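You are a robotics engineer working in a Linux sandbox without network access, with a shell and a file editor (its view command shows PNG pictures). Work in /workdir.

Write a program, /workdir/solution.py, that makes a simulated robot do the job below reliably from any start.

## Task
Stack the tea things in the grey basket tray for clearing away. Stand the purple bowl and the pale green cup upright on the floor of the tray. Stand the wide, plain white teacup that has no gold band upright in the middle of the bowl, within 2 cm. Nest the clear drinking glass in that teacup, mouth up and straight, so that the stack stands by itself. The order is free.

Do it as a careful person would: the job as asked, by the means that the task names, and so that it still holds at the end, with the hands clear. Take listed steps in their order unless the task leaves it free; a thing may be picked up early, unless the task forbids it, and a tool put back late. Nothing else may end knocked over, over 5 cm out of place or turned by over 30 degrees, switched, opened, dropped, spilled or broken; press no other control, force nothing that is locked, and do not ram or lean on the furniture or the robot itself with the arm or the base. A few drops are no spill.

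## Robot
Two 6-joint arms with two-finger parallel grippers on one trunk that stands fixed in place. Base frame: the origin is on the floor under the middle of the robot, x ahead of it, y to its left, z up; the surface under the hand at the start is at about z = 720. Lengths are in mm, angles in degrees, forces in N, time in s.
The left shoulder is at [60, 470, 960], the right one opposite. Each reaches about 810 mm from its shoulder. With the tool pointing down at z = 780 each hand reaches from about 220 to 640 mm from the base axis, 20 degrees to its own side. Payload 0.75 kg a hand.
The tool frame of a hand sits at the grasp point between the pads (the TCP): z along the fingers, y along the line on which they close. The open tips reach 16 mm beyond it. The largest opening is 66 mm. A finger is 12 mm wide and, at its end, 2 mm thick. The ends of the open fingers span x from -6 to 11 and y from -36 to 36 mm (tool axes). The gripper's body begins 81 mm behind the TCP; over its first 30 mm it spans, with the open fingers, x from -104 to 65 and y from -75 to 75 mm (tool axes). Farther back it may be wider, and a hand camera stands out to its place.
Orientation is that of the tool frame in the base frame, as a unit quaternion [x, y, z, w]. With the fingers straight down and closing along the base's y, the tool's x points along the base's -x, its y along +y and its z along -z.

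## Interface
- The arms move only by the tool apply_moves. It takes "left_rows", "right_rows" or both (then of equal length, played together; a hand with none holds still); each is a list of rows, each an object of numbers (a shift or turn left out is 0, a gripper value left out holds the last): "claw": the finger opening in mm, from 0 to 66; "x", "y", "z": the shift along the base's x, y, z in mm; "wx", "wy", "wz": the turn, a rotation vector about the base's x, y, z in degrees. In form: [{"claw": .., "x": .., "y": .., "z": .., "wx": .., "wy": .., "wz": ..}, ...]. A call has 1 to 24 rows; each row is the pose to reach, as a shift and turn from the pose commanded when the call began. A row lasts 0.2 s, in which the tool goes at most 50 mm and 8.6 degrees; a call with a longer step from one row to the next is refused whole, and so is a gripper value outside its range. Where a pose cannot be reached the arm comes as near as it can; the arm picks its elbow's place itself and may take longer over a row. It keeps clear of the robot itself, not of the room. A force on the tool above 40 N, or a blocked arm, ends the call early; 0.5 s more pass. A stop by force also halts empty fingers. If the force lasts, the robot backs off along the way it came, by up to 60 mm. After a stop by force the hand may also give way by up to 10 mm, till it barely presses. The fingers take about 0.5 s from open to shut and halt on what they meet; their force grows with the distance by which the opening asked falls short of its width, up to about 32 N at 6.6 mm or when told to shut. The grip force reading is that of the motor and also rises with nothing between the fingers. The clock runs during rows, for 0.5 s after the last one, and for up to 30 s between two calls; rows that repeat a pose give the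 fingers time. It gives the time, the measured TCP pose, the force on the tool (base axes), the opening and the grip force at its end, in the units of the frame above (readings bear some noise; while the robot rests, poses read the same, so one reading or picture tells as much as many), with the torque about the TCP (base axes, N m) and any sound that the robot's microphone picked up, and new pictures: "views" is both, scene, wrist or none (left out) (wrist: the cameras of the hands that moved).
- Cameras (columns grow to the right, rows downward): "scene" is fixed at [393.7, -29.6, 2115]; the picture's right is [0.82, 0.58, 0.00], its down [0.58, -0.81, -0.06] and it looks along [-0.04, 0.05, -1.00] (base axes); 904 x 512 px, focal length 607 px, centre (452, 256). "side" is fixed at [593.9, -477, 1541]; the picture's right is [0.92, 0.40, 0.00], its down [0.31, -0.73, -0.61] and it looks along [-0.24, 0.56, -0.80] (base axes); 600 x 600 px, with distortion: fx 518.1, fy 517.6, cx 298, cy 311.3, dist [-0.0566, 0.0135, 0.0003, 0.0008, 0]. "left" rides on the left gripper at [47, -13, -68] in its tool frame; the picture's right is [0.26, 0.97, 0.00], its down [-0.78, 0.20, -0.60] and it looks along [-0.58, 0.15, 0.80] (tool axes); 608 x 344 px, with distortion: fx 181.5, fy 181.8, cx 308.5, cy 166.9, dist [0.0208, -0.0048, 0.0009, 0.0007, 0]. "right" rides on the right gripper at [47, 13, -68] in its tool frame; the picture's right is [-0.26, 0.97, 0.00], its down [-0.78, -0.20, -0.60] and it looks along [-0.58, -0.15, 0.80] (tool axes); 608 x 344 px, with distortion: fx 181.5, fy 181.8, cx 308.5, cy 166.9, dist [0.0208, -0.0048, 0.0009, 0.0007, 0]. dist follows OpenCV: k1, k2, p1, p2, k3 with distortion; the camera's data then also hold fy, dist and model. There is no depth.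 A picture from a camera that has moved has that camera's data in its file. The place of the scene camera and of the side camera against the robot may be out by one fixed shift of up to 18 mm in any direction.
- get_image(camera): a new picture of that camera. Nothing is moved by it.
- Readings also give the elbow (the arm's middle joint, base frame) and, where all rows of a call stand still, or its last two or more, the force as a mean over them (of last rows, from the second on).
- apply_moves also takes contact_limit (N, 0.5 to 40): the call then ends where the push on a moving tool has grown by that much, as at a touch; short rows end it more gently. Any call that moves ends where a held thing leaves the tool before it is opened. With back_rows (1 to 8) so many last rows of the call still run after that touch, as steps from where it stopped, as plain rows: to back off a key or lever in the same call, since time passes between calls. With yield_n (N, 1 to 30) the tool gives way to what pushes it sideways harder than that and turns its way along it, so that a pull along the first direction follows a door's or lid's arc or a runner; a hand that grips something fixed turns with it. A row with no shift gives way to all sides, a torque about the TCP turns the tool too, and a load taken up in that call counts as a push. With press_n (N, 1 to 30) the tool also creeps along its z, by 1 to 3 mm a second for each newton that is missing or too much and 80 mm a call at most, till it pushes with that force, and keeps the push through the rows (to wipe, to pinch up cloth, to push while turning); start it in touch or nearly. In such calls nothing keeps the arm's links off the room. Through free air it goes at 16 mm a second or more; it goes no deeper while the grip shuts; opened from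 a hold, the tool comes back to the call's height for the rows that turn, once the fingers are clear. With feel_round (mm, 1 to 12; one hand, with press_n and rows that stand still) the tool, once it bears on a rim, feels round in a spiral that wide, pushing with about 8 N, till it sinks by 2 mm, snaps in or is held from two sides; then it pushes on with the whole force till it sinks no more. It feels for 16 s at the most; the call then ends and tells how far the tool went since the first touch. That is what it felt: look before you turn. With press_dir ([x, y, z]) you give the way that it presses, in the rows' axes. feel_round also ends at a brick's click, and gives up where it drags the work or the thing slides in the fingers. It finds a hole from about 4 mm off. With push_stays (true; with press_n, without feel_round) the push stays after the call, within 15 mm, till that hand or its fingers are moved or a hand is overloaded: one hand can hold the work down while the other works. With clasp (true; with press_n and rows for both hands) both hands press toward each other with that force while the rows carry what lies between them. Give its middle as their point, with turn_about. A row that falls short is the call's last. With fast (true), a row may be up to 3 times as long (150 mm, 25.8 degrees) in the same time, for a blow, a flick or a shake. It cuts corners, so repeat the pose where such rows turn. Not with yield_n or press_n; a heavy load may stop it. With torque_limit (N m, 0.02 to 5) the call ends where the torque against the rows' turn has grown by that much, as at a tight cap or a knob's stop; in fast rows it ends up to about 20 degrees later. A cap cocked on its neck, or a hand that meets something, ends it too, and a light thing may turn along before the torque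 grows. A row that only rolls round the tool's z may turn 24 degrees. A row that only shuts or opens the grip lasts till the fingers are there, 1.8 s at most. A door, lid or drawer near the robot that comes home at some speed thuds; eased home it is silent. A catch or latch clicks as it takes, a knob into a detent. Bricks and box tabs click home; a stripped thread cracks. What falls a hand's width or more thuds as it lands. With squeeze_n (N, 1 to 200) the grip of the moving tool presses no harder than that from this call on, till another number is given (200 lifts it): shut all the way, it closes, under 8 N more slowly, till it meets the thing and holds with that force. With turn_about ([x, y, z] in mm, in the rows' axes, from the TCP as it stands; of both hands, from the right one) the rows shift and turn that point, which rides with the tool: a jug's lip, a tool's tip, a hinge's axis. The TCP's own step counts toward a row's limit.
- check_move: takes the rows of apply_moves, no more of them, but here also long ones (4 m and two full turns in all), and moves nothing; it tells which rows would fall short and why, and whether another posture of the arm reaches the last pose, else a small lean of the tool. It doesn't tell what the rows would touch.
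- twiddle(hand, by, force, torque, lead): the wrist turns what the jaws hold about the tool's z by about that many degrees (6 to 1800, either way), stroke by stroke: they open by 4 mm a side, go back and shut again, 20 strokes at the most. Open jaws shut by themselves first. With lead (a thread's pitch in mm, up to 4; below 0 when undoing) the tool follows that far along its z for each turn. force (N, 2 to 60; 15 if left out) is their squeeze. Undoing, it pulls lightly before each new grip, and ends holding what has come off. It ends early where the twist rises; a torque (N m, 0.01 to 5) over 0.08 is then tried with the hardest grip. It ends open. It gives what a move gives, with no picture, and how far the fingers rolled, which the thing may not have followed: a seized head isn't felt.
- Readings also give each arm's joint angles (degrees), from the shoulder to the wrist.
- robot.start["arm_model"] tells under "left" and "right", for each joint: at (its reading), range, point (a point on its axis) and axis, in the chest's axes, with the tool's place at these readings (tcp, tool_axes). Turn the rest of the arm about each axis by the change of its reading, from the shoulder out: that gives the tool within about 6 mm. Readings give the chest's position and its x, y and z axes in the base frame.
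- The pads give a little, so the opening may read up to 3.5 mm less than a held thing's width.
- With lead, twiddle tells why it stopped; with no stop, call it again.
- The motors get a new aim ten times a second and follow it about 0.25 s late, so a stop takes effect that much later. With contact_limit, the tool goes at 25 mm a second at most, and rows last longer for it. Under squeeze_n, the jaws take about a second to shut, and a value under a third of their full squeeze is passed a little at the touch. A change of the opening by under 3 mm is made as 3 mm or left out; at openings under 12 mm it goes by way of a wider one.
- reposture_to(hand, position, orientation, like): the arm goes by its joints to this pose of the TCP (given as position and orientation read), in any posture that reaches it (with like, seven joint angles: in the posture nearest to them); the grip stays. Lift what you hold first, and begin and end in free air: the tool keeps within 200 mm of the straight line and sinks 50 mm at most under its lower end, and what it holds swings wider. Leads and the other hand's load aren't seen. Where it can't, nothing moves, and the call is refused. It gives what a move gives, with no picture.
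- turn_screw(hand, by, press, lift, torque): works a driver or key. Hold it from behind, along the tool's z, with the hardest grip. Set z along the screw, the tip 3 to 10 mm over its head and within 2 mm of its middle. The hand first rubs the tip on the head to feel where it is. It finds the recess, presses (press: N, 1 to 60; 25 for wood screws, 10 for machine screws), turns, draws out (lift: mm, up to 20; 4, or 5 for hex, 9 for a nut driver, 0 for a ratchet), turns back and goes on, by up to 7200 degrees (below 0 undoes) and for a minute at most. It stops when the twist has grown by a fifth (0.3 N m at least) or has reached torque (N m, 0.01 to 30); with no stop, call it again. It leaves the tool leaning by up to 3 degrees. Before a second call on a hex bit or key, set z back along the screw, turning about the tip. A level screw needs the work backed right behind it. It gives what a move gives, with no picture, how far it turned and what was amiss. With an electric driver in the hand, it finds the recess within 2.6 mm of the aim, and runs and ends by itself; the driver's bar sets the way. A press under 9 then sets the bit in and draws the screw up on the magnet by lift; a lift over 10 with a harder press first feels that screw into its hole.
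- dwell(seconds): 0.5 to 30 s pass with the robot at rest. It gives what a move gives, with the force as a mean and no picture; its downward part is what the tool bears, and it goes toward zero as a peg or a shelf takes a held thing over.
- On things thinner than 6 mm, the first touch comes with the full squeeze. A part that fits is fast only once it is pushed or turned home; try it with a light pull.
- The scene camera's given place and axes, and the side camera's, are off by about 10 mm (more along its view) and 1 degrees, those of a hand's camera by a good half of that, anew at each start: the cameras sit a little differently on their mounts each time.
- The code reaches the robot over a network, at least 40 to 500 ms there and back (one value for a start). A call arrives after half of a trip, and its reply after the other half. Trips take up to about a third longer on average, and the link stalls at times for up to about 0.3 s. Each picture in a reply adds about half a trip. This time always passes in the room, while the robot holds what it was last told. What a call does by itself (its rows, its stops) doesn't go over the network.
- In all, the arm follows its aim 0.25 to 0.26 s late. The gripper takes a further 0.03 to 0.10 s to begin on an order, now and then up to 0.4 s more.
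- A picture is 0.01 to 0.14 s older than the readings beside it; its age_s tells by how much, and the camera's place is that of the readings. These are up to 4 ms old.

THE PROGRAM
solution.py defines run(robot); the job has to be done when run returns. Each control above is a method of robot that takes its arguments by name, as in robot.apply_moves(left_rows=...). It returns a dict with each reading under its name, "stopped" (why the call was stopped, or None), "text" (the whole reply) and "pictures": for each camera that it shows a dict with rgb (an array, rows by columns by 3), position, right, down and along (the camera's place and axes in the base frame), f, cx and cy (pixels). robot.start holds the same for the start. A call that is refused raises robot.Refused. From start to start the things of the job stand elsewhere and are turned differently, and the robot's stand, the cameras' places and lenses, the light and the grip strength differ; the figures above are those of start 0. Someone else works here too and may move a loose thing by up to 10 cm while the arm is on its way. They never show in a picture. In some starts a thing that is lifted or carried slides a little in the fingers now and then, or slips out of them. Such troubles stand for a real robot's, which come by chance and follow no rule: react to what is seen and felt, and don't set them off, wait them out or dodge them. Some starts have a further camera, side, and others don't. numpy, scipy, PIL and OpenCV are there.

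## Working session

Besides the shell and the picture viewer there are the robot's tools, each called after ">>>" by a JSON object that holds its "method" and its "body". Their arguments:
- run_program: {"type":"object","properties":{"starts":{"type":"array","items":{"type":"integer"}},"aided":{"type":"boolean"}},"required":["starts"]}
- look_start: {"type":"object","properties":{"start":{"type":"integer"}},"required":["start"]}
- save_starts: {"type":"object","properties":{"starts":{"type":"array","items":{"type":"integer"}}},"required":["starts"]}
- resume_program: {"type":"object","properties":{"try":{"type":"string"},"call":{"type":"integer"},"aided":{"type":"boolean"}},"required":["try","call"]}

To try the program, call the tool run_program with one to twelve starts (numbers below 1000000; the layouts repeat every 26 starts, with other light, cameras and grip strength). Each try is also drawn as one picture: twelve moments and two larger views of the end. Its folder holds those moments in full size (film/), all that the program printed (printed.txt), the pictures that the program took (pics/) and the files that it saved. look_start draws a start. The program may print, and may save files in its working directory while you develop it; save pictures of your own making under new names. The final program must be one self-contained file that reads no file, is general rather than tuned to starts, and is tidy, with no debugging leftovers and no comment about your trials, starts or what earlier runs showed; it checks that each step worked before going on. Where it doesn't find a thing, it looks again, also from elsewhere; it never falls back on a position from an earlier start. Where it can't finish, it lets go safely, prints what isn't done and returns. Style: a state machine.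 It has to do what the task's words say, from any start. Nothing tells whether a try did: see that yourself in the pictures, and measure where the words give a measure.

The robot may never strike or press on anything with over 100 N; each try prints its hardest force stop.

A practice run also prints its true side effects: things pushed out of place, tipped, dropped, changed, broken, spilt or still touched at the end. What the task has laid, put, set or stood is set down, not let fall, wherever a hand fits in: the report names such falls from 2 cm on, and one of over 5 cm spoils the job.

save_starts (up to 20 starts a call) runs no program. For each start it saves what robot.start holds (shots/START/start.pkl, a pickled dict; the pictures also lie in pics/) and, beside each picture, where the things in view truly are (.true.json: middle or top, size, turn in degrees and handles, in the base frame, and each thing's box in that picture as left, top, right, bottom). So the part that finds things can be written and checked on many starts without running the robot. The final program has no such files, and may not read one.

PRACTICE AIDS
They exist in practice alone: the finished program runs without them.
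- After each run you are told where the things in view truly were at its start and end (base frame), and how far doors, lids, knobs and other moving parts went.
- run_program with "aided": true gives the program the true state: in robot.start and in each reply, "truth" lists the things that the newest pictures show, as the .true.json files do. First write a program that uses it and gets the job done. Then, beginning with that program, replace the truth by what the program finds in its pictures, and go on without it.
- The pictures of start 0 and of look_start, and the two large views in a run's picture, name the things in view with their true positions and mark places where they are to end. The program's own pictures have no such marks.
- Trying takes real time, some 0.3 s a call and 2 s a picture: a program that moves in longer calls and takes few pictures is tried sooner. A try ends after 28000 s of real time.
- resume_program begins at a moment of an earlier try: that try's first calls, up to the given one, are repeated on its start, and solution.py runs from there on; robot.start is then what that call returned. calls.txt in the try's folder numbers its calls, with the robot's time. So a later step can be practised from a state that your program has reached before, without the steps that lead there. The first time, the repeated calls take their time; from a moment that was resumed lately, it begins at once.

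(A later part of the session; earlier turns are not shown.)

>>> {"method": "run_program", "body": {"starts": [999331,30,139,140,141,142,143,144,145,146,147,148], "aided": true}}

```text
start 999331: the program ran to its end; ended at 281 s after 152 calls; force stops 0; side effects: none; picture: runs/040_start999331/film.png
truly, at the start (base frame, mm): purple plastic bowl middle [349.0, 276.0, 760.0], turned 6.0 degrees; grey basket tray top [440.0, 0.0, 723.0], turned -90.0 degrees; gold-banded cup middle [435.0, -254.0, 755.0], turned -90.0 degrees; teacup middle [520.0, 228.0, 751.0], turned -90.0 degrees; purple tub top [349.0, 276.0, 724.0], turned 6.0 degrees; drinking glass middle [320.0, -240.0, 774.0], turned -90.0 degrees; teacup top [520.0, 240.0, 727.0], turned -90.0 degrees; grey basket tray middle [440.0, 0.0, 754.0], turned -90.0 degrees; small paper scrap middle [654.0, -23.0, 721.0], its own corners [[649.0, -12.0, 721.0], [649.0, -34.0, 721.0], [659.0, -34.0, 721.0], [659.0, -12.0, 720.0]], 100% lying open; pink tea box lid middle [520.0, -405.0, 765.0], turned 25.0 degrees; pink tea box middle [520.0, -405.0, 743.0], turned 25.0 degrees; paper napkin middle [627.0, 404.0, 725.0], its own corners [[582.0, 457.0, 724.0], [599.0, 340.0, 725.0], [672.0, 350.0, 725.0], [656.0, 467.0, 725.0]], 100% lying open
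truly, at the end (base frame, mm): purple plastic bowl middle [375.0, -2.0, 763.0], turned -116.0 degrees; grey basket tray top [440.0, 0.0, 723.0], turned -90.0 degrees; gold-banded cup middle [524.0, -50.0, 758.0], turned 39.0 degrees; teacup middle [378.0, -11.0, 758.0], turned -119.0 degrees; purple tub top [375.0, -2.0, 727.0], turned -116.0 degrees; drinking glass middle [384.0, -1.0, 793.0], turned 5.0 degrees; teacup top [384.0, -1.0, 734.0], turned -119.0 degrees; left zip lip middle [231.0, -595.0, 723.0], turned -86.0 degrees; pink tea box lid middle [520.0, -405.0, 765.0], turned 25.0 degrees; clear zip bag middle [298.0, -650.0, 727.0]; middle zip lip middle [235.0, -655.0, 723.0], turned -86.0 degrees; pink tea box middle [520.0, -405.0, 743.0], turned 25.0 degrees; pink sugar box lid middle [565.0, -500.0, 765.0], turned 28.0 degrees; bag clip catch middle [505.0, -572.0, 725.0], turned to -0.0 degrees (shut 0.0, open 35.0); bag clip arm middle [482.0, -613.0, 725.0], turned to 0.0 degrees (shut 0.0, open 70.0); right zip lip middle [239.0, -714.0, 723.0], turned -86.0 degrees
truly, parts that move: bag clip arm turns from 0 (shut) to 70 (open) degrees: 0 at the start, 0 to 0 on the way, 0 at the end; bag clip catch turns from 0 (shut) to 35 (open) degrees: -0 at the start, -0 to -0 on the way, -0 at the end

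start 30: the program ran to its end; ended at 344 s after 169 calls; force stops 0; side effects: none; picture: runs/040_start30/film.png
truly, at the start (base frame, mm): purple plastic bowl middle [314.0, 345.0, 760.0], turned -143.0 degrees; grey basket tray top [413.0, -83.0, 723.0], turned 82.0 degrees; gold-banded cup middle [435.0, -304.0, 755.0], turned -90.0 degrees; teacup middle [520.0, 178.0, 751.0], turned -90.0 degrees; purple tub top [314.0, 345.0, 724.0], turned -143.0 degrees; drinking glass middle [320.0, -290.0, 774.0], turned -90.0 degrees; teacup top [520.0, 190.0, 727.0], turned -90.0 degrees; grey basket tray middle [413.0, -83.0, 754.0], turned 82.0 degrees; paper napkin middle [627.0, 353.0, 725.0], its own corners [[582.0, 407.0, 724.0], [599.0, 290.0, 725.0], [672.0, 300.0, 725.0], [656.0, 417.0, 725.0]], 100% lying open; paper napkin middle [630.0, 357.0, 724.0], its own corners [[587.0, 411.0, 724.0], [599.0, 294.0, 724.0], [673.0, 302.0, 724.0], [661.0, 419.0, 724.0]], 100% lying open; paper napkin middle [636.0, 349.0, 724.0], its own corners [[600.0, 408.0, 724.0], [599.0, 290.0, 724.0], [673.0, 290.0, 724.0], [673.0, 408.0, 724.0]], 100% lying open; small paper scrap middle [654.0, -73.0, 721.0], its own corners [[649.0, -62.0, 721.0], [649.0, -84.0, 721.0], [659.0, -84.0, 721.0], [659.0, -62.0, 720.0]], 100% lying open
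truly, at the end (base frame, mm): purple plastic bowl middle [353.0, -55.0, 763.0], turned -38.0 degrees; grey basket tray top [413.0, -83.0, 723.0], turned 82.0 degrees; gold-banded cup middle [493.0, -147.0, 758.0], turned -18.0 degrees; teacup middle [349.0, -60.0, 758.0], turned -152.0 degrees; purple tub top [353.0, -55.0, 727.0], turned -38.0 degrees; drinking glass middle [360.0, -54.0, 793.0], turned -30.0 degrees; teacup top [359.0, -54.0, 734.0], turned -152.0 degrees; pink tea box lid middle [520.0, -455.0, 765.0], turned 25.0 degrees; left zip lip middle [231.0, -645.0, 723.0], turned -86.0 degrees; pink tea box middle [520.0, -455.0, 743.0], turned 25.0 degrees; clear zip bag middle [298.0, -700.0, 727.0]; middle zip lip middle [235.0, -705.0, 723.0], turned -86.0 degrees; pink sugar box lid middle [565.0, -550.0, 765.0], turned 28.0 degrees; pink sugar box middle [565.0, -550.0, 743.0], turned 28.0 degrees
truly, parts that move: bag clip catch turns from 0 (shut) to 35 (open) degrees: -0 at the start, -0 to -0 on the way, -0 at the end; bag clip arm turns from 0 (shut) to 70 (open) degrees: 0 at the start, 0 to 0 on the way, 0 at the end
approach: the white teacup is not where it was

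start 139: the program ran to its end; ended at 324 s after 152 calls; force stops 0; side effects: none; picture: runs/040_start139/film.png
truly, at the start (base frame, mm): purple plastic bowl middle [321.0, 372.0, 760.0], turned 56.0 degrees; grey basket tray top [460.0, -11.0, 723.0], turned -90.0 degrees; gold-banded cup middle [435.0, -254.0, 755.0], turned -90.0 degrees; teacup middle [520.0, 228.0, 751.0], turned -90.0 degrees; purple tub top [321.0, 372.0, 724.0], turned 56.0 degrees; drinking glass middle [320.0, -240.0, 774.0], turned -90.0 degrees; teacup top [520.0, 240.0, 727.0], turned -90.0 degrees; grey basket tray middle [460.0, -11.0, 754.0], turned -90.0 degrees; small paper scrap middle [654.0, -23.0, 721.0], its own corners [[649.0, -12.0, 721.0], [649.0, -34.0, 721.0], [659.0, -34.0, 721.0], [659.0, -12.0, 720.0]], 100% lying open
truly, at the end (base frame, mm): purple plastic bowl middle [397.0, -4.0, 763.0], turned -109.0 degrees; grey basket tray top [460.0, -11.0, 723.0], turned -90.0 degrees; gold-banded cup middle [539.0, -67.0, 758.0], turned 32.0 degrees; teacup middle [397.0, -14.0, 758.0], turned -117.0 degrees; purple tub top [397.0, -4.0, 727.0], turned -109.0 degrees; drinking glass middle [402.0, -3.0, 793.0], turned 1.0 degrees; teacup top [402.0, -3.0, 734.0], turned -117.0 degrees; left zip lip middle [231.0, -595.0, 723.0], turned -86.0 degrees; clear zip bag middle [298.0, -650.0, 727.0]; pink tea box lid middle [520.0, -405.0, 765.0], turned 25.0 degrees; middle zip lip middle [235.0, -655.0, 723.0], turned -86.0 degrees; pink tea box middle [520.0, -405.0, 743.0], turned 25.0 degrees; pink sugar box lid middle [565.0, -500.0, 765.0], turned 28.0 degrees; bag clip catch middle [505.0, -572.0, 725.0], turned to -0.0 degrees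 (shut 0.0, open 35.0); bag clip arm middle [482.0, -613.0, 725.0], turned to 0.0 degrees (shut 0.0, open 70.0); right zip lip middle [239.0, -714.0, 723.0], turned -86.0 degrees
truly, parts that move: bag clip catch turns from 0 (shut) to 35 (open) degrees: -0 at the start, -0 to -0 on the way, -0 at the end; bag clip arm turns from 0 (shut) to 70 (open) degrees: 0 at the start, 0 to 0 on the way, 0 at the end

start 140: the program ran to its end; ended at 315 s after 169 calls; force stops 0; side effects: none; picture: runs/040_start140/film.png
truly, at the start (base frame, mm): purple plastic bowl middle [338.0, 367.0, 760.0], turned 134.0 degrees; grey basket tray top [417.0, -38.0, 723.0], turned -92.0 degrees; gold-banded cup middle [435.0, -254.0, 755.0], turned -90.0 degrees; teacup middle [520.0, 228.0, 751.0], turned -90.0 degrees; purple tub top [338.0, 367.0, 724.0], turned 134.0 degrees; drinking glass middle [320.0, -240.0, 774.0], turned -90.0 degrees; teacup top [520.0, 240.0, 727.0], turned -90.0 degrees; grey basket tray middle [417.0, -38.0, 754.0], turned -92.0 degrees; small paper scrap middle [654.0, -23.0, 721.0], its own corners [[649.0, -12.0, 721.0], [649.0, -34.0, 721.0], [659.0, -34.0, 721.0], [659.0, -12.0, 720.0]], 100% lying open
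truly, at the end (base frame, mm): purple plastic bowl middle [357.0, -18.0, 763.0], turned 149.0 degrees; grey basket tray top [417.0, -38.0, 723.0], turned -92.0 degrees; gold-banded cup middle [495.0, -87.0, 758.0], turned 63.0 degrees; teacup middle [359.0, -27.0, 758.0], turned -118.0 degrees; purple tub top [357.0, -18.0, 727.0], turned 149.0 degrees; drinking glass middle [365.0, -16.0, 793.0], turned -17.0 degrees; teacup top [365.0, -16.0, 734.0], turned -118.0 degrees; left zip lip middle [231.0, -595.0, 723.0], turned -86.0 degrees; clear zip bag middle [298.0, -650.0, 727.0]; pink tea box lid middle [520.0, -405.0, 765.0], turned 25.0 degrees; middle zip lip middle [235.0, -655.0, 723.0], turned -86.0 degrees; pink tea box middle [520.0, -405.0, 743.0], turned 25.0 degrees; pink sugar box lid middle [565.0, -500.0, 765.0], turned 28.0 degrees; right zip lip middle [239.0, -714.0, 723.0], turned -86.0 degrees; bag clip catch middle [505.0, -572.0, 725.0], turned to -0.0 degrees (shut 0.0, open 35.0); bag clip arm middle [482.0, -613.0, 725.0], turned to 0.0 degrees (shut 0.0, open 70.0)
truly, parts that move: bag clip arm turns from 0 (shut) to 70 (open) degrees: 0 at the start, 0 to 0 on the way, 0 at the end; bag clip catch turns from 0 (shut) to 35 (open) degrees: -0 at the start, -0 to -0 on the way, -0 at the end
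approach: the purple bowl is not where it was

start 141: the program ran to its end; ended at 300 s after 165 calls; force stops 0; side effects: none; picture: runs/040_start141/film.png
truly, at the start (base frame, mm): purple plastic bowl middle [312.0, 281.0, 760.0], turned 32.0 degrees; grey basket tray top [410.0, -17.0, 723.0], turned 86.0 degrees; gold-banded cup middle [435.0, -254.0, 755.0], turned -90.0 degrees; teacup middle [520.0, 228.0, 751.0], turned -90.0 degrees; purple tub top [312.0, 281.0, 724.0], turned 32.0 degrees; drinking glass middle [320.0, -240.0, 774.0], turned -90.0 degrees; teacup top [520.0, 240.0, 727.0], turned -90.0 degrees; grey basket tray middle [410.0, -17.0, 754.0], turned 86.0 degrees; paper napkin middle [627.0, 403.0, 725.0], its own corners [[582.0, 457.0, 724.0], [599.0, 340.0, 725.0], [672.0, 350.0, 725.0], [656.0, 467.0, 725.0]], 100% lying open; paper napkin middle [636.0, 399.0, 724.0], its own corners [[600.0, 458.0, 724.0], [599.0, 340.0, 724.0], [673.0, 340.0, 724.0], [674.0, 458.0, 724.0]], 100% lying open; paper napkin middle [630.0, 407.0, 724.0], its own corners [[587.0, 461.0, 724.0], [599.0, 344.0, 724.0], [673.0, 352.0, 724.0], [661.0, 469.0, 724.0]], 100% lying open
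truly, at the end (base frame, mm): purple plastic bowl middle [352.0, -1.0, 763.0], turned 49.0 degrees; grey basket tray top [410.0, -17.0, 723.0], turned 86.0 degrees; gold-banded cup middle [498.0, -72.0, 758.0], turned 32.0 degrees; teacup middle [353.0, -12.0, 758.0], turned -115.0 degrees; purple tub top [352.0, -1.0, 727.0], turned 49.0 degrees; drinking glass middle [358.0, -1.0, 793.0], turned 0.0 degrees; teacup top [358.0, -1.0, 734.0], turned -115.0 degrees; left zip lip middle [231.0, -595.0, 723.0], turned -86.0 degrees; pink tea box lid middle [520.0, -405.0, 765.0], turned 25.0 degrees; clear zip bag middle [298.0, -650.0, 727.0]; middle zip lip middle [235.0, -655.0, 723.0], turned -86.0 degrees; pink tea box middle [520.0, -405.0, 743.0], turned 25.0 degrees; pink sugar box lid middle [565.0, -500.0, 765.0], turned 28.0 degrees; bag clip catch middle [505.0, -572.0, 725.0], turned to -0.0 degrees (shut 0.0, open 35.0); bag clip arm middle [482.0, -614.0, 725.0], turned to 0.0 degrees (shut 0.0, open 70.0); right zip lip middle [239.0, -714.0, 723.0], turned -86.0 degrees
truly, parts that move: bag clip catch turns from 0 (shut) to 35 (open) degrees: -0 at the start, -0 to -0 on the way, -0 at the end; bag clip arm turns from 0 (shut) to 70 (open) degrees: 0 at the start, 0 to 0 on the way, 0 at the end
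approach: the white teacup is not where it was

start 142: the program ran to its end; ended at 324 s after 172 calls; force stops 0; side effects: none; picture: runs/040_start142/film.png
truly, at the start (base frame, mm): purple plastic bowl middle [360.0, 211.0, 760.0], turned -89.0 degrees; grey basket tray top [440.0, -50.0, 723.0], turned -90.0 degrees; gold-banded cup middle [435.0, -304.0, 755.0], turned -90.0 degrees; teacup middle [520.0, 178.0, 751.0], turned -90.0 degrees; purple tub top [360.0, 211.0, 724.0], turned -89.0 degrees; drinking glass middle [320.0, -290.0, 774.0], turned -90.0 degrees; teacup top [520.0, 190.0, 727.0], turned -90.0 degrees; grey basket tray middle [440.0, -50.0, 754.0], turned -90.0 degrees
truly, at the end (base frame, mm): purple plastic bowl middle [375.0, -28.0, 763.0], turned 169.0 degrees; grey basket tray top [440.0, -50.0, 723.0], turned -90.0 degrees; gold-banded cup middle [512.0, -112.0, 758.0], turned -16.0 degrees; teacup middle [374.0, -40.0, 758.0], turned -132.0 degrees; purple tub top [375.0, -28.0, 727.0], turned 169.0 degrees; drinking glass middle [383.0, -30.0, 792.0], turned 24.0 degrees; teacup top [382.0, -31.0, 734.0], turned -132.0 degrees; pink tea box lid middle [520.0, -455.0, 765.0], turned 25.0 degrees; left zip lip middle [231.0, -645.0, 723.0], turned -86.0 degrees; pink tea box middle [520.0, -455.0, 743.0], turned 25.0 degrees; clear zip bag middle [298.0, -700.0, 727.0]; middle zip lip middle [235.0, -705.0, 723.0], turned -86.0 degrees; pink sugar box lid middle [565.0, -550.0, 765.0], turned 28.0 degrees; bag clip catch middle [505.0, -622.0, 725.0], turned to -0.0 degrees (shut 0.0, open 35.0); bag clip arm middle [482.0, -664.0, 725.0], turned to 0.0 degrees (shut 0.0, open 70.0); pink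 sugar box middle [565.0, -550.0, 743.0], turned 28.0 degrees
truly, parts that move: bag clip catch turns from 0 (shut) to 35 (open) degrees: -0 at the start, -0 to -0 on the way, -0 at the end; bag clip arm turns from 0 (shut) to 70 (open) degrees: 0 at the start, 0 to 0 on the way, 0 at the end; kettle lid turns from 0 (shut) to 82 (open) degrees: -0 at the start, -0 to -0 on the way, -0 at the end; kettle switch turns from 0 (shut) to 14 (open) degrees: 0 at the start, 0 to 0 on the way, 0 at the end
approach: the drinking glass is not where it was

start 143: the program ran to its end; ended at 298 s after 153 calls; force stops 0; side effects: none; picture: runs/040_start143/film.png
truly, at the start (base frame, mm): purple plastic bowl middle [294.0, 326.0, 760.0], turned 50.0 degrees; grey basket tray top [440.0, 0.0, 723.0], turned -90.0 degrees; gold-banded cup middle [435.0, -254.0, 755.0], turned -90.0 degrees; teacup middle [520.0, 228.0, 751.0], turned -90.0 degrees; purple tub top [294.0, 326.0, 724.0], turned 50.0 degrees; drinking glass middle [320.0, -240.0, 774.0], turned -90.0 degrees; teacup top [520.0, 240.0, 727.0], turned -90.0 degrees; grey basket tray middle [440.0, 0.0, 754.0], turned -90.0 degrees; small paper scrap middle [654.0, -23.0, 721.0], its own corners [[649.0, -12.0, 721.0], [649.0, -34.0, 721.0], [659.0, -34.0, 721.0], [659.0, -12.0, 720.0]], 100% lying open
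truly, at the end (base frame, mm): purple plastic bowl middle [377.0, -5.0, 763.0], turned -115.0 degrees; grey basket tray top [440.0, 0.0, 723.0], turned -90.0 degrees; gold-banded cup middle [526.0, -61.0, 758.0], turned 12.0 degrees; teacup middle [377.0, -19.0, 758.0], turned -118.0 degrees; purple tub top [377.0, -5.0, 727.0], turned -115.0 degrees; drinking glass middle [383.0, -8.0, 793.0], turned 0.0 degrees; teacup top [383.0, -8.0, 734.0], turned -118.0 degrees; left zip lip middle [231.0, -595.0, 723.0], turned -86.0 degrees; clear zip bag middle [298.0, -650.0, 727.0]; pink tea box lid middle [520.0, -405.0, 765.0], turned 25.0 degrees; middle zip lip middle [235.0, -655.0, 723.0], turned -86.0 degrees; pink tea box middle [520.0, -405.0, 743.0], turned 25.0 degrees; pink sugar box lid middle [565.0, -500.0, 765.0], turned 28.0 degrees; right zip lip middle [239.0, -714.0, 723.0], turned -86.0 degrees; bag clip arm middle [482.0, -614.0, 725.0], turned to 0.0 degrees (shut 0.0, open 70.0); yellow bag clip middle [483.0, -619.0, 725.0], turned 62.0 degrees
truly, parts that move: bag clip catch turns from 0 (shut) to 35 (open) degrees: -0 at the start, -0 to -0 on the way, -0 at the end; bag clip arm turns from 0 (shut) to 70 (open) degrees: 0 at the start, 0 to 0 on the way, 0 at the end

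start 144: the program ran to its end; ended at 283 s after 154 calls; force stops 0; side effects: none; picture: runs/040_start144/film.png
truly, at the start (base frame, mm): purple plastic bowl middle [306.0, 253.0, 760.0], turned 148.0 degrees; grey basket tray top [421.0, -46.0, 723.0], turned -85.0 degrees; gold-banded cup middle [435.0, -304.0, 755.0], turned -90.0 degrees; teacup middle [520.0, 178.0, 751.0], turned -90.0 degrees; purple tub top [306.0, 253.0, 724.0], turned 148.0 degrees; drinking glass middle [320.0, -290.0, 774.0], turned -90.0 degrees; teacup top [520.0, 190.0, 727.0], turned -90.0 degrees; grey basket tray middle [421.0, -46.0, 754.0], turned -85.0 degrees; small paper scrap middle [654.0, -73.0, 721.0], its own corners [[649.0, -62.0, 721.0], [649.0, -84.0, 721.0], [659.0, -84.0, 721.0], [659.0, -62.0, 720.0]], 100% lying open
truly, at the end (base frame, mm): purple plastic bowl middle [362.0, -31.0, 763.0], turned 178.0 degrees; grey basket tray top [421.0, -46.0, 723.0], turned -85.0 degrees; gold-banded cup middle [511.0, -84.0, 758.0], turned 46.0 degrees; teacup middle [364.0, -39.0, 758.0], turned -136.0 degrees; purple tub top [362.0, -31.0, 727.0], turned 178.0 degrees; drinking glass middle [373.0, -31.0, 793.0], turned 11.0 degrees; teacup top [373.0, -31.0, 734.0], turned -136.0 degrees; pink tea box lid middle [520.0, -455.0, 765.0], turned 25.0 degrees; left zip lip middle [231.0, -645.0, 723.0], turned -86.0 degrees; pink tea box middle [520.0, -455.0, 743.0], turned 25.0 degrees; clear zip bag middle [298.0, -700.0, 727.0]; pink sugar box lid middle [565.0, -550.0, 765.0], turned 28.0 degrees; middle zip lip middle [235.0, -705.0, 723.0], turned -86.0 degrees; pink sugar box middle [565.0, -550.0, 743.0], turned 28.0 degrees
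truly, parts that move: bag clip arm turns from 0 (shut) to 70 (open) degrees: 0 at the start, 0 to 0 on the way, 0 at the end; bag clip catch turns from 0 (shut) to 35 (open) degrees: -0 at the start, -0 to -0 on the way, -0 at the end

start 145: the program ran to its end; ended at 339 s after 154 calls; force stops 0; side effects: none; picture: runs/040_start145/film.png
truly, at the start (base frame, mm): purple plastic bowl middle [296.0, 297.0, 760.0], turned -150.0 degrees; grey basket tray top [440.0, 0.0, 723.0], turned -90.0 degrees; gold-banded cup middle [435.0, -254.0, 755.0], turned -90.0 degrees; teacup middle [520.0, 228.0, 751.0], turned -90.0 degrees; purple tub top [296.0, 297.0, 724.0], turned -150.0 degrees; drinking glass middle [320.0, -240.0, 774.0], turned -90.0 degrees; teacup top [520.0, 240.0, 727.0], turned -90.0 degrees; grey basket tray middle [440.0, 0.0, 754.0], turned -90.0 degrees; small paper scrap middle [654.0, -23.0, 721.0], its own corners [[649.0, -12.0, 721.0], [649.0, -34.0, 721.0], [659.0, -34.0, 721.0], [659.0, -12.0, 720.0]], 100% lying open; pink tea box lid middle [520.0, -405.0, 765.0], turned 25.0 degrees
truly, at the end (base frame, mm): purple plastic bowl middle [376.0, -2.0, 763.0], turned 59.0 degrees; grey basket tray top [440.0, 0.0, 723.0], turned -90.0 degrees; gold-banded cup middle [527.0, -51.0, 758.0], turned 30.0 degrees; teacup middle [377.0, -11.0, 758.0], turned -118.0 degrees; purple tub top [376.0, -2.0, 727.0], turned 59.0 degrees; drinking glass middle [382.0, 0.0, 793.0], turned 13.0 degrees; teacup top [382.0, 0.0, 734.0], turned -118.0 degrees; left zip lip middle [231.0, -595.0, 723.0], turned -86.0 degrees; pink tea box lid middle [520.0, -405.0, 765.0], turned 25.0 degrees; clear zip bag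 middle [298.0, -650.0, 727.0]; middle zip lip middle [235.0, -655.0, 723.0], turned -86.0 degrees; pink tea box middle [520.0, -405.0, 743.0], turned 25.0 degrees; pink sugar box lid middle [565.0, -500.0, 765.0], turned 28.0 degrees; bag clip catch middle [505.0, -572.0, 725.0], turned to -0.0 degrees (shut 0.0, open 35.0); bag clip arm middle [482.0, -613.0, 725.0], turned to 0.0 degrees (shut 0.0, open 70.0); right zip lip middle [239.0, -714.0, 723.0], turned -86.0 degrees
truly, parts that move: bag clip arm turns from 0 (shut) to 70 (open) degrees: 0 at the start, 0 to 0 on the way, 0 at the end; bag clip catch turns from 0 (shut) to 35 (open) degrees: -0 at the start, -0 to -0 on the way, -0 at the end

start 146: the program ran to its end; ended at 283 s after 155 calls; force stops 0; side effects: none; picture: runs/040_start146/film.png
truly, at the start (base frame, mm): purple plastic bowl middle [291.0, 324.0, 760.0], turned -78.0 degrees; grey basket tray top [379.0, -23.0, 723.0], turned 98.0 degrees; gold-banded cup middle [435.0, -254.0, 755.0], turned -90.0 degrees; teacup middle [520.0, 228.0, 751.0], turned -90.0 degrees; purple tub top [291.0, 324.0, 724.0], turned -78.0 degrees; drinking glass middle [320.0, -240.0, 774.0], turned -90.0 degrees; teacup top [520.0, 240.0, 727.0], turned -90.0 degrees; grey basket tray middle [379.0, -23.0, 754.0], turned 98.0 degrees; small paper scrap middle [654.0, -23.0, 721.0], its own corners [[649.0, -12.0, 721.0], [649.0, -34.0, 721.0], [659.0, -34.0, 721.0], [659.0, -12.0, 720.0]], 100% lying open; paper napkin middle [627.0, 404.0, 725.0], its own corners [[582.0, 457.0, 724.0], [599.0, 340.0, 725.0], [672.0, 350.0, 725.0], [656.0, 467.0, 725.0]], 100% lying open; paper napkin middle [630.0, 407.0, 724.0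], its own corners [[587.0, 462.0, 724.0], [599.0, 344.0, 724.0], [673.0, 352.0, 724.0], [660.0, 469.0, 724.0]], 100% lying open; paper napkin middle [636.0, 399.0, 724.0], its own corners [[599.0, 458.0, 724.0], [599.0, 340.0, 724.0], [673.0, 340.0, 724.0], [673.0, 458.0, 724.0]], 100% lying open; pink tea box lid middle [520.0, -405.0, 765.0], turned 25.0 degrees
truly, at the end (base frame, mm): purple plastic bowl middle [319.0, -17.0, 763.0], turned -48.0 degrees; grey basket tray top [379.0, -23.0, 723.0], turned 98.0 degrees; gold-banded cup middle [470.0, -59.0, 758.0], turned 46.0 degrees; teacup middle [315.0, -27.0, 758.0], turned -130.0 degrees; purple tub top [319.0, -17.0, 727.0], turned -48.0 degrees; drinking glass middle [324.0, -18.0, 793.0], turned -58.0 degrees; teacup top [323.0, -18.0, 734.0], turned -130.0 degrees; left zip lip middle [231.0, -595.0, 723.0], turned -86.0 degrees; clear zip bag middle [298.0, -650.0, 727.0]; middle zip lip middle [235.0, -655.0, 723.0], turned -86.0 degrees; pink tea box lid middle [520.0, -405.0, 765.0], turned 25.0 degrees; pink tea box middle [520.0, -405.0, 743.0], turned 25.0 degrees; right zip lip middle [239.0, -714.0, 723.0], turned -86.0 degrees; pink sugar box lid middle [565.0, -500.0, 765.0], turned 28.0 degrees; bag clip catch middle [505.0, -572.0, 725.0], turned to -0.0 degrees (shut 0.0, open 35.0); bag clip arm middle [482.0, -613.0, 725.0], turned to 0.0 degrees (shut 0.0, open 70.0)
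truly, parts that move: bag clip catch turns from 0 (shut) to 35 (open) degrees: -0 at the start, -0 to -0 on the way, -0 at the end; bag clip arm turns from 0 (shut) to 70 (open) degrees: 0 at the start, 0 to 0 on the way, 0 at the end

start 147: the program ran to its end; ended at 335 s after 164 calls; force stops 0; side effects: none; picture: runs/040_start147/film.png
truly, at the start (base frame, mm): purple plastic bowl middle [312.0, 361.0, 760.0], turned 114.0 degrees; grey basket tray top [402.0, 52.0, 723.0], turned 91.0 degrees; gold-banded cup middle [435.0, -204.0, 755.0], turned -90.0 degrees; teacup middle [520.0, 278.0, 751.0], turned -90.0 degrees; purple tub top [312.0, 361.0, 724.0], turned 114.0 degrees; drinking glass middle [320.0, -190.0, 774.0], turned -90.0 degrees; teacup top [520.0, 290.0, 727.0], turned -90.0 degrees; grey basket tray middle [402.0, 52.0, 754.0], turned 91.0 degrees; small paper scrap middle [654.0, 27.0, 721.0], its own corners [[649.0, 38.0, 721.0], [649.0, 16.0, 721.0], [659.0, 16.0, 721.0], [659.0, 38.0, 720.0]], 100% lying open; paper napkin middle [627.0, 453.0, 725.0], its own corners [[582.0, 507.0, 724.0], [599.0, 390.0, 725.0], [672.0, 400.0, 725.0], [656.0, 517.0, 725.0]], 100% lying open; paper napkin middle [630.0, 457.0, 724.0], its own corners [[587.0, 511.0, 724.0], [599.0, 394.0, 724.0], [673.0, 402.0, 724.0], [661.0, 519.0, 724.0]], 100% lying open; paper napkin middle [636.0, 449.0, 724.0], its own corners [[600.0, 508.0, 724.0], [599.0, 390.0, 724.0], [673.0, 390.0, 724.0], [674.0, 508.0, 724.0]], 100% lying open; pink tea box lid middle [520.0, -355.0, 765.0], turned 25.0 degrees
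truly, at the end (base frame, mm): purple plastic bowl middle [339.0, 30.0, 763.0], turned 128.0 degrees; grey basket tray top [402.0, 52.0, 723.0], turned 91.0 degrees; gold-banded cup middle [498.0, -7.0, 758.0], turned 13.0 degrees; teacup middle [339.0, 17.0, 758.0], turned -118.0 degrees; purple tub top [339.0, 30.0, 727.0], turned 128.0 degrees; drinking glass middle [344.0, 28.0, 793.0], turned -40.0 degrees; teacup top [345.0, 28.0, 734.0], turned -118.0 degrees; left zip lip middle [231.0, -545.0, 723.0], turned -86.0 degrees; clear zip bag middle [298.0, -600.0, 727.0]; middle zip lip middle [235.0, -605.0, 723.0], turned -86.0 degrees; right zip lip middle [239.0, -664.0, 723.0], turned -86.0 degrees; pink tea box lid middle [520.0, -355.0, 765.0], turned 25.0 degrees; bag clip arm middle [482.0, -564.0, 725.0], turned to 0.0 degrees (shut 0.0, open 70.0); bag clip catch middle [505.0, -522.0, 725.0], turned to -0.0 degrees (shut 0.0, open 35.0); yellow bag clip middle [483.0, -569.0, 725.0], turned 62.0 degrees; pink sugar box lid middle [565.0, -450.0, 765.0], turned 28.0 degrees
truly, parts that move: bag clip catch turns from 0 (shut) to 35 (open) degrees: -0 at the start, -0 to -0 on the way, -0 at the end; bag clip arm turns from 0 (shut) to 70 (open) degrees: 0 at the start, 0 to 0 on the way, 0 at the end

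start 148: the program ran to its end; ended at 326 s after 157 calls; force stops 0; side effects: none; picture: runs/040_start148/film.png
truly, at the start (base frame, mm): purple plastic bowl middle [282.0, 353.0, 760.0], turned -127.0 degrees; grey basket tray top [403.0, -18.0, 723.0], turned -85.0 degrees; gold-banded cup middle [435.0, -254.0, 755.0], turned -90.0 degrees; teacup middle [520.0, 228.0, 751.0], turned -90.0 degrees; purple tub top [282.0, 353.0, 724.0], turned -127.0 degrees; drinking glass middle [320.0, -240.0, 774.0], turned -90.0 degrees; teacup top [520.0, 240.0, 727.0], turned -90.0 degrees; grey basket tray middle [403.0, -18.0, 754.0], turned -85.0 degrees; small paper scrap middle [654.0, -23.0, 721.0], its own corners [[649.0, -12.0, 721.0], [649.0, -34.0, 721.0], [659.0, -34.0, 721.0], [659.0, -12.0, 720.0]], 100% lying open; paper napkin middle [627.0, 403.0, 725.0], its own corners [[582.0, 457.0, 724.0], [599.0, 340.0, 725.0], [672.0, 350.0, 725.0], [656.0, 467.0, 725.0]], 100% lying open; paper napkin middle [630.0, 407.0, 724.0], its own corners [[587.0, 461.0, 724.0], [599.0, 344.0, 724.0], [673.0, 352.0, 724.0], [661.0, 469.0, 724.0]], 100% lying open; paper napkin middle [636.0, 399.0, 724.0], its own corners [[600.0, 458.0, 724.0], [599.0, 340.0, 724.0], [673.0, 340.0, 724.0], [674.0, 458.0, 724.0]], 100% lying open; pink tea box lid middle [520.0, -405.0, 765.0], turned 25.0 degrees; pink tea box middle [520.0, -405.0, 743.0], turned 25.0 degrees
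truly, at the end (base frame, mm): purple plastic bowl middle [340.0, -6.0, 763.0], turned -82.0 degrees; grey basket tray top [403.0, -18.0, 723.0], turned -85.0 degrees; gold-banded cup middle [490.0, -64.0, 758.0], turned 23.0 degrees; teacup middle [342.0, -15.0, 758.0], turned -117.0 degrees; purple tub top [340.0, -6.0, 727.0], turned -82.0 degrees; drinking glass middle [347.0, -5.0, 793.0], turned -14.0 degrees; teacup top [348.0, -5.0, 734.0], turned -117.0 degrees; left zip lip middle [231.0, -595.0, 723.0], turned -86.0 degrees; pink tea box lid middle [520.0, -405.0, 765.0], turned 25.0 degrees; clear zip bag middle [298.0, -650.0, 727.0]; middle zip lip middle [235.0, -655.0, 723.0], turned -86.0 degrees; pink tea box middle [520.0, -405.0, 743.0], turned 25.0 degrees; pink sugar box lid middle [565.0, -500.0, 765.0], turned 28.0 degrees; bag clip arm middle [482.0, -614.0, 725.0], turned to 0.0 degrees (shut 0.0, open 70.0); yellow bag clip middle [483.0, -619.0, 725.0], turned 62.0 degrees; right zip lip middle [239.0, -714.0, 723.0], turned -86.0 degrees
truly, parts that move: bag clip arm turns from 0 (shut) to 70 (open) degrees: 0 at the start, 0 to 0 on the way, 0 at the end; bag clip catch turns from 0 (shut) to 35 (open) degrees: -0 at the start, -0 to -0 on the way, -0 at the end
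```

```bash
cd /workdir && python3 rep.py 040; cp -r src old/src_040; du -sh runs; df -h /workdir | tail -1; grep -n "w 9\.\|w 1[0-4]\." runs/040_start999331/trace.txt | head
```

```text
040_start139 cal 10 0.89 low b 0.99 c 0.78 t 0.96 g 0.60 | axis 6 box 10 glass 1 tilt [0, 0, 0, 1] []
040_start140 cal 10 0.96 low b 0.97 c 0.79 t 0.97 g 0.68 | axis 8 box 9 glass 0 tilt [0, 0, 0, 0] ['approach/bowl moved 54']
040_start141 cal 10 0.94 low b 1.00 c 0.86 t 0.97 g 0.57 | axis 6 box 11 glass 0 tilt [0, 0, 0, 0] ['approach/teacup moved 51']
040_start142 cal 10 0.96 low b 0.94 c 0.83 t 0.97 g 0.70 | axis 8 box 12 glass 1 tilt [0, 0, 0, 3] ['approach/glass moved 0']
040_start143 cal 10 0.90 low b 0.99 c 0.81 t 0.97 g 0.60 | axis 7 box 14 glass 0 tilt [0, 0, 0, 1] []
040_start144 cal 10 0.95 low b 1.00 c 0.87 t 1.00 g 0.71 | axis 11 box 8 glass 1 tilt [0, 0, 0, 0] []
040_start145 cal 10 0.90 low b 0.97 c 0.82 t 1.00 g 0.65 | axis 7 box 9 glass 1 tilt [0, 0, 0, 0] []
040_start146 cal 10 0.91 low b 1.00 c 0.80 t 0.98 g 0.60 | axis 4 box 11 glass 1 tilt [0, 0, 0, 2] []
040_start147 cal 10 0.97 low b 1.00 c 0.86 t 0.95 g 0.59 | axis 6 box 13 glass 1 tilt [0, 0, 0, 1] []
040_start148 cal 10 0.94 low b 1.00 c 0.79 t 0.99 g 0.67 | axis 8 box 9 glass 1 tilt [0, 0, 0, 1] []
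040_start30 cal 10 0.93 low b 1.00 c 0.70 t 0.86 g 0.60 | axis 7 box 6 glass 0 tilt [0, 0, 0, 1] ['approach/teacup moved 60']
040_start999331 cal 10 0.94 low b 0.93 c 0.81 t 0.97 g 0.65 | axis 9 box 9 glass 1 tilt [0, 0, 0, 0] []
19G	runs
/dev/vda        252G   22G   61G  26% /
```

```bash
cd /workdir && cat src/p3_vision.py src/p4_scan.py
```

```text
# ------------------------------------------------------------------ vision

class Belief:
    """One Gaussian over named blocks of unknowns: mounts, joint offsets and the things' poses."""

    def __init__(self):
        self.mean, self.cov, self.slot = np.zeros(0), np.zeros((0, 0)), {}

    def __getitem__(self, name):
        return self.mean[self.slot[name]]

    def set(self, name, mean, sigma):
        if name not in self.slot:
            self.slot[name] = slice(len(self.mean), len(self.mean) + len(sigma))
            self.mean = np.pad(self.mean, (0, len(sigma)))
            self.cov = np.pad(self.cov, (0, len(sigma)))
        slot = self.slot[name]
        self.mean[slot] = mean
        self.cov[slot, :] = self.cov[:, slot] = 0
        self.loosen(name, sigma)

    def loosen(self, name, sigma):
        """Add doubt: one sigma for each unknown, or a matrix whose columns are independent errors."""
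        root = np.diag(sigma) if np.ndim(sigma) == 1 else sigma
        self.cov[self.slot[name], self.slot[name]] += root @ root.T

    def save(self):
        return self.mean.copy(), self.cov.copy()

    def restore(self, saved):
        self.mean, self.cov = saved[0].copy(), saved[1].copy()


class View:
    """One picture and the camera that took it."""

    def __init__(self, name, picture):
        self.name = name
        rgb = picture["rgb"].astype(np.float32)
        self.size = np.array(rgb.shape[1::-1])
        self.focal = np.array([picture["f"], picture.get("fy", picture["f"])])
        self.centre = np.array([picture["cx"], picture["cy"]])
        self.dist = np.array(picture.get("dist", np.zeros(5)), float)
        axes = np.array([picture["right"], picture["down"], picture["along"]], float).T
        self.given = self.pose = Pose(picture["position"], squared(axes))
        self.hidden = np.zeros(rgb.shape[:2], np.uint8)
        self.rgb = cv2.GaussianBlur(rgb, (0, 0), 0.7)
        light, purple = self.rgb.mean(2), self.rgb[..., 2] - self.rgb[..., 1]
        self.channels = {"light": self.rgb[..., 1], "purple": purple + 0.15 * light, "dark": -light,
                         "clear": 100 * np.log(light + 20), "pale": 60 * np.log(light + 20)}

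    def place(self, belief):
        """Put the camera where the belief has it; gives its shift and turn for each unknown."""
        error = belief[self.name]
        self.pose = Pose(self.given.p + error[:3], turn(error[3:]) @ self.given.R)
        jacobian = np.zeros((6, len(belief.mean)))
        jacobian[:, belief.slot[self.name]] = np.eye(6)
        return jacobian

    def project(self, points):
        local = self.pose.into(points)
        depth = np.maximum(local[..., 2], np.hypot(local[..., 0], local[..., 1]) / 5 + 1e-3)
        x, y = local[..., 0] / depth, local[..., 1] / depth
        k1, k2, p1, p2, _ = self.dist
        r2 = np.minimum(x * x + y * y, 5.0)
        gain = 1 + k1 * r2 + k2 * r2 * r2
        bent = np.stack([x * gain + 2 * p1 * x * y + p2 * (r2 + 2 * x * x),
                         y * gain + 2 * p2 * x * y + p1 * (r2 + 2 * y * y)], -1)
        return bent * self.focal + self.centre

    def shows(self, pixels):
        inside = ((pixels > 3) & (pixels < self.size - 4)).all(-1)
        index = np.where(inside[..., None], pixels + 0.5, 0).astype(int)
        return inside & (self.hidden[index[..., 1], index[..., 0]] == 0)

    def sample(self, image, pixels):
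        return map_coordinates(image, [pixels[..., 1], pixels[..., 0]], order=1, mode="nearest")

    def scale(self, point):
        """Pixels for each mm at a point."""
        return self.focal[0] / np.linalg.norm(point - self.pose.p)

    def overlooks(self, points):
        """Which points the camera looks down on steeply enough to make out a rim."""
        rays = self.pose.p - points
        return np.linalg.norm(rays[..., :2], axis=-1) < 1.45 * rays[..., 2]

    def colours(self, points):
        """The logarithms of the colours at those of the points that are in view, darkest first."""
        pixels = self.project(points)
        columns, rows = (pixels[self.shows(pixels)] + 0.5).astype(int).T
        colours = np.log(self.rgb[rows, columns] + 5)
        return colours[np.argsort(colours.sum(1))]


class HandView(View):
    """A picture from a hand's camera, whose place follows from the arm's joints."""

    def __init__(self, arm, picture):
        super().__init__(arm.name, picture)
        self.arm, self.joints, self.opening = arm, arm.joints(), arm.opening()
        self.mount = arm.chain.forward(self.joints)[0].inverse() @ self.given

    def place(self, belief):
        self.tool, moves = self.arm.true_pose(self.joints)
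        error = belief[self.name + " mount"]
        self.pose = self.tool @ Pose(self.mount.p + error[:3], turn(error[3:]) @ self.mount.R)
        lever = lever_arm(self.pose.p - self.tool.p)
        jacobian = np.zeros((6, len(belief.mean)))
        jacobian[:, belief.slot[self.name + " joints"]] = lever @ moves
        jacobian[:, belief.slot[self.name + " play"]] = lever
        jacobian[:, belief.slot[self.name + " mount"]] = np.kron(np.eye(2), self.tool.R)
        return jacobian

    def finger_points(self, points, side):
        return self.tool.out(on_finger(points, self.opening, side))

    def hide_fingers(self, margin):
        self.hidden[:] = 0
        for side, part in product((-1, 1), FINGER):
            points = self.finger_points(hull_points(part), side)
            pixels = self.project(points[self.pose.into(points)[:, 2] > 0]).astype(np.int32)
            cv2.fillConvexPoly(self.hidden, cv2.convexHull(pixels), 1)
        self.hidden = cv2.dilate(self.hidden, np.ones((2 * margin + 1,) * 2, np.uint8))


def lever_arm(offset):
    """What a body's shift and turn at one point come to at a point that lies offset from it."""
    lever = np.eye(6)
    lever[:3, 3:] = np.cross(np.eye(3), offset).T * RAD
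    return lever


class Edges:
    """Points on a model's outline as one camera should see them, with their outward normals."""

    SPACING = 4.0

    def __init__(self, view, channel, starts, ends, keep=None, reach=np.inf):
        self.view, self.channel, self.reach = view, channel, reach
        counts = np.maximum(1, np.linalg.norm(ends - starts, axis=1).astype(int))
        segment = np.repeat(np.arange(len(counts)), counts)
        share = np.concatenate([(np.arange(n) + 0.5) / n for n in counts])
        along = (ends - starts)[segment]
        points = starts[segment] + along * share[:, None]
        pixels = view.project(points)
        strides = np.minimum(np.linalg.norm(np.diff(pixels, axis=0), axis=1), self.SPACING)
        chosen = np.r_[True, np.diff(np.r_[0, np.cumsum(strides)] // self.SPACING) > 0]
        chosen &= view.shows(pixels)
        if keep is not None and chosen.any():
            chosen[chosen] = keep(points[chosen])
        self.points, self.pixels = points[chosen], pixels[chosen]
        self.tangents = unit(view.project(self.points + 0.2 * unit(along[chosen])) - self.pixels)
        self.normals = np.c_[-self.tangents[:, 1], self.tangents[:, 0]]
        self.slopes = np.stack([view.project(self.points + 0.1 * step) - self.pixels
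                                for step in np.eye(3)], -1) * 10

    def flow(self, centre):
        """Each point's way in the picture for a shift of the model and a turn about a centre."""
        turning = np.cross((self.points - centre)[:, None], self.slopes) * RAD
        return np.concatenate([self.slopes, turning], -1)

    def find(self, reach):
        """For each point the best falling edge along its normal: offset in pixels and strength.

        In the clear channel an edge may fall or rise.
        """
        reach = min(reach, self.reach)
        steps = np.arange(-reach - 1.5, reach + 1.6, 0.5)
        pixels = self.pixels[:, None] + self.normals[:, None] * steps[:, None]
        image = self.view.channels[self.channel]
        values = sum(self.view.sample(image, pixels + self.tangents[:, None] * aside)
                     for aside in (-1.5, 0, 1.5)) / 3
        fall, steps = (values[:, :-4] - values[:, 4:]) / 2, steps[3:-3]
        if self.channel == "clear":
            fall = np.abs(fall)
        before, here, after = fall[:, :-2], fall[:, 1:-1], fall[:, 2:]
        peaks = np.where((here >= before) & (here > after), here, 0)
        best = np.argmax(np.sqrt(np.maximum(peaks, 0)) * np.exp(-0.6 * (steps / reach) ** 2), 1)
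        rows = np.arange(len(best))
        before, here, after = before[rows, best], here[rows, best], after[rows, best]
        finer = 0.25 * (after - before) / np.maximum(2 * here - before - after, 1e-3)
        return steps[best] + np.clip(finer, -0.5, 0.5), peaks[rows, best]


def blocked(eye, points, shape, pose, margin=2.5):
    """Which of the points the wall of another vessel hides from the eye."""
    eye, points = pose.into(eye), pose.into(points)
    low = np.clip(points[:, 2], 0, None)
    heights = between(np.full(len(points), shape.height + margin), low, 6)
    rays = eye + (points - eye) * ((heights - eye[2]) / (points[:, 2] - eye[2]))[..., None]
    gaps = shape.spread(rays) - shape.radius_at(heights)
    return (low < shape.height + margin) & (gaps.min(0) < margin) & (gaps.max(0) > -margin)


def outline(view, channel, shape, pose, others):
    """The silhouette of a vessel, without what other vessels hide and without its handle.

    Seen into its mouth, a clear vessel shows both edges of its rim all round as well.
    They are sought close by, to tell them apart.
    """
    rimmed = shape.clear and (not fallen(pose) or unit(pose.into(view.pose.p) - UP * shape.height)[2] > 0.5)
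    points = pose.out(shape.points)
    depth = np.maximum(view.pose.p[2] - points[:, 2:], 1.0)
    plan = 1000 * (points[:, :2] - view.pose.p[:2]) / depth
    first = cv2.convexHull(plan.astype(np.float32), returnPoints=False)[:, 0]
    second = np.roll(first, -1)
    wanted = np.ones(len(first), bool)
    if shape.flange:
        wanted = first // shape.STEPS == second // shape.STEPS
    rims = []
    if rimmed:
        wanted = np.maximum(first, second) >= shape.STEPS
        rims = [pose.out(shape.ring(shape.radius - wall, shape.height)) for wall in (0, 2.5)]
    starts = np.vstack([points[first[wanted]]] + rims)
    ends = np.vstack([points[second[wanted]]] + [np.roll(rim, -1, 0) for rim in rims])

    def keep(candidates):
        seen = np.ones(len(candidates), bool)
        for other in others:
            seen &= ~blocked(view.pose.p, candidates, *other)
        if shape.handle:
            gaps = cdist(view.project(candidates), view.project(pose.out(shape.handle_points))).min(1)
            seen &= gaps > 6 * view.scale(pose.p)
        return seen

    return Edges(view, channel, starts, ends, keep, 3 if rimmed else np.inf)


class Sighting:
    """What one fit made of one model: its points in view, and the share that lie on an edge."""

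    def __init__(self, edges):
        offsets, strengths = edges.find(3)
        self.count = len(offsets)
        self.support = np.mean((np.abs(offsets) < 1.3) & (strengths > 3)) if self.count else 0.0

    def good(self, support):
        return self.count >= 12 and self.support >= support


def fit(belief, models, noise=1.5, tries=1):
    """Move the belief till the models lie on the picture's edges; gives a Sighting for each.

    models() gives, for the belief as it stands, a dict of (edges, flow), flow being each point's way
    in the picture for each unknown. A wide search may land on wrong edges, so the best of the tries is kept.
    """
    (prior, cov), information = belief.save(), np.linalg.inv(belief.cov)
    random, most, best = np.random.default_rng(0), -1, None
    for _ in range(tries):
        search(belief, models, prior, information, random)
        settle(belief, models, prior, information, noise)
        supports = [Sighting(edges).support for edges, _ in models().values()]
        if sum(supports) > most:
            most, best = sum(supports), belief.save()
        if min(supports, default=1) > 0.92:
            break
        belief.restore((best[0] + np.linalg.cholesky(cov) @ random.standard_normal(len(prior)), cov))
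    belief.restore(best)
    return {name: Sighting(edges) for name, (edges, _) in models().items()}


def settle(belief, models, prior, information, noise):
    """Pull the models onto the edges near them, by least squares."""
    for reach in (7, 5, 3, 2, 2):
        normal, pull = information.copy(), information @ (prior - belief.mean)
        for edges, flow in models().values():
            offsets, strengths = edges.find(reach)
            rows = np.einsum("nk,nkj->nj", edges.normals, flow)
            weights = np.clip(strengths / 6 - 0.3, 0, 1) / (1 + (offsets / (0.3 * reach)) ** 2) / noise ** 2
            normal += rows.T @ (rows * weights[:, None])
            pull += rows.T @ (weights * offsets)
        belief.mean += np.linalg.solve(normal, pull)
    cov = np.linalg.inv(normal)
    belief.cov = (cov + cov.T) / 2


def search(belief, models, prior, information, random):
    """Draw guesses from the belief, ever closer round the best one, to land near the right edges."""
    root = np.linalg.cholesky(belief.cov)
    scale = 1.2
    while True:
        parts = [(edges, flow[::3] @ root) for edges, flow in models().values() if len(flow)]
        if not parts:
            return
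        doubt = scale * max(np.median(np.linalg.norm(flow, axis=(1, 2))) for _, flow in parts)
        if doubt < 1.8:
            return
        flows = np.vstack([flow.reshape(-1, len(prior)) for _, flow in parts])
        _, sizes, ways = np.linalg.svd(flows, full_matrices=False)
        ways = ways[sizes > 1e-2 * sizes[0]]
        draws = scale * random.standard_normal((1500, len(ways))) @ ways
        draws[0] = 0
        off = belief.mean - prior + draws @ root.T
        score = -0.5 * np.einsum("ki,ki->k", off @ information, off)
        blur = float(np.clip(doubt / 5, 1.2, 5))
        for edges, flow in parts:
            pixels = edges.pixels[::3] + np.einsum("nij,kj->kni", flow, draws, optimize=True)
            score += edge_evidence(edges.view, edges.channel, pixels, edges.normals[::3], blur).sum(1)
        belief.mean += root @ draws[np.argmax(score)]
        scale *= 0.55


def edge_evidence(view, channel, pixels, normals, blur):
    """From -1 to 1, how much the picture has an edge across each normal within about blur pixels."""
    image = view.channels[channel]
    if channel != "clear":
        smooth, step = cv2.GaussianBlur(image, (0, 0), blur), normals * blur
        return np.clip((view.sample(smooth, pixels - step) - view.sample(smooth, pixels + step)) / 25, -0.3, 1)
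    down, right = np.gradient(image)
    doubled = (right + 1j * down) ** 2 / (right ** 2 + down ** 2 + 16)
    wanted = (normals[:, 0] + 1j * normals[:, 1]) ** 2
    return 1.5 * sum(view.sample(cv2.GaussianBlur(part(doubled), (0, 0), 0.7 * blur), pixels) * part(wanted)
                     for part in (np.real, np.imag))


# --------------------------------------------------------- table-wide scan

PITCH = 2.5
GRID = np.stack(np.meshgrid(np.arange(150, 860, PITCH), np.arange(-620, 620, PITCH), indexing="ij"), -1)


def plan_edges(view, z):
    """A picture laid flat on the level z: its edges as doubled angles, and where it shows anything."""
    level = np.dstack([GRID, np.full(GRID.shape[:2], z)])
    pixels = view.project(level).astype(np.float32)
    plan = cv2.remap(np.log(view.rgb + 15), pixels, None, cv2.INTER_LINEAR)
    slope = np.gradient(plan, axis=0) + 1j * np.gradient(plan, axis=1)
    field = (slope ** 2).mean(2) / ((np.abs(slope) ** 2).mean(2) + 0.04 ** 2)
    shown = view.shows(pixels) & view.overlooks(level)
    return field * shown, shown


def rim_stencil(shape, yaw):
    """The edges that a vessel's rim should make in such a plan."""
    cells = int((np.linalg.norm(shape.core) + shape.radius) / PITCH) + 3
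    steps = np.arange(-cells, cells + 1) * PITCH
    own = (steps[:, None] + 1j * steps) * np.exp(-1j * yaw * RAD)
    spoke = (own.real - np.clip(own.real, -shape.core[0], shape.core[0])
             + 1j * (own.imag - np.clip(own.imag, -shape.core[1], shape.core[1])))
    weight = np.exp(-0.5 * ((np.abs(spoke) - shape.radius + 1) / 1.8) ** 2)
    return weight / weight.sum() * np.exp(2j * (np.angle(spoke) + yaw * RAD))


def correlate(image, stencil):
    return cv2.filter2D(image.astype(np.float32), -1, stencil, borderType=cv2.BORDER_CONSTANT)


def scan(views, shape, count):
    """The likeliest places of a vessel's rim over the whole table, as (score, pose)."""
    plans = [plan_edges(view, TABLE_Z + shape.height) for view in views]
    yaws = np.arange(0, 180, 3) if shape.core.any() else [0]
    scores = []
    for yaw in yaws:
        stencil = rim_stencil(shape, yaw)
        matches = [correlate(field.real, stencil.real) + correlate(field.imag, stencil.imag)
                   for field, _ in plans]
        seen = correlate(sum(shown for _, shown in plans), np.abs(stencil))
        scores.append(sum(0.3 * match + 0.7 * maximum_filter(match, 3) for match in matches) / (seen + 0.3))
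    best, turned = np.max(scores, 0), np.argmax(scores, 0)
    peaks = np.argwhere((best == maximum_filter(best, 13)) & (best > 0.1))
    peaks = sorted(map(tuple, peaks), key=lambda cell: -best[cell])[:count]
    return [(best[cell], Pose(np.r_[GRID[cell], TABLE_Z], turn(UP * yaws[turned[cell]]))) for cell in peaks]


def scan_fallen(views, shape, centre, doubt, count):
    """The likeliest poses of a vessel that lies on its side near a point.

    doubt tells what speaks against the vessel's filling each set of points.
    """
    shifts, found = np.array(list(product(range(-150, 151, 6), range(-150, 151, 6), [0])), float), []
    for way in range(0, 360, 12):
        pose = shape.laid(centre, way)
        scores = -doubt(pose.out(shape.bulk) + shifts[:, None])
        for view in views:
            edges = outline(view, shape.channel, shape, pose, [])
            some = slice(None, None, len(edges.points) // 30 + 1)
            pixels = view.project(edges.points[some] + shifts[:, None])
            evidence = edge_evidence(view, shape.channel, pixels, edges.normals[some], 2) * view.shows(pixels)
            scores += evidence.sum(1) / (evidence.shape[1] + 3) / len(views)
        found.append((scores.max(), pose.shifted(shifts[np.argmax(scores)])))
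    return [pose for _, pose in sorted(found, key=lambda entry: -entry[0])[:count]]


def with_handle(views, shape, pose):
    """A vessel's pose, spun about its axis to where a handle stands out light beside it."""
    options = [pose @ Pose(np.zeros(3), turn(UP * yaw)) for yaw in range(0, 360, 4)]
    points = np.array([option.out(shape.handle_points[1:-1]) for option in options])
    total, count = 0, 8
    for view in views:
        body = np.zeros_like(view.hidden)
        cv2.fillConvexPoly(body, cv2.convexHull(view.project(pose.out(shape.points)).astype(np.int32)), 1)
        pixels = view.project(points)
        aside = unit(np.gradient(pixels, axis=1))[..., ::-1] * [-1, 1] * 12 * view.scale(pose.p)
        rails = np.array([pixels, pixels - aside, pixels + aside])
        free = view.shows(rails).all(0) & (view.sample(cv2.dilate(body, None), pixels) == 0)
        light = view.sample(view.channels["clear"], rails)
        total += (np.clip((light[0] - light[1:].max(0)) / 25, -0.3, 1) * free).sum(1)
        count += free.sum(1)
    return options[np.argmax(total / count - (points[..., 2].min(1) < TABLE_Z - 5))]
```

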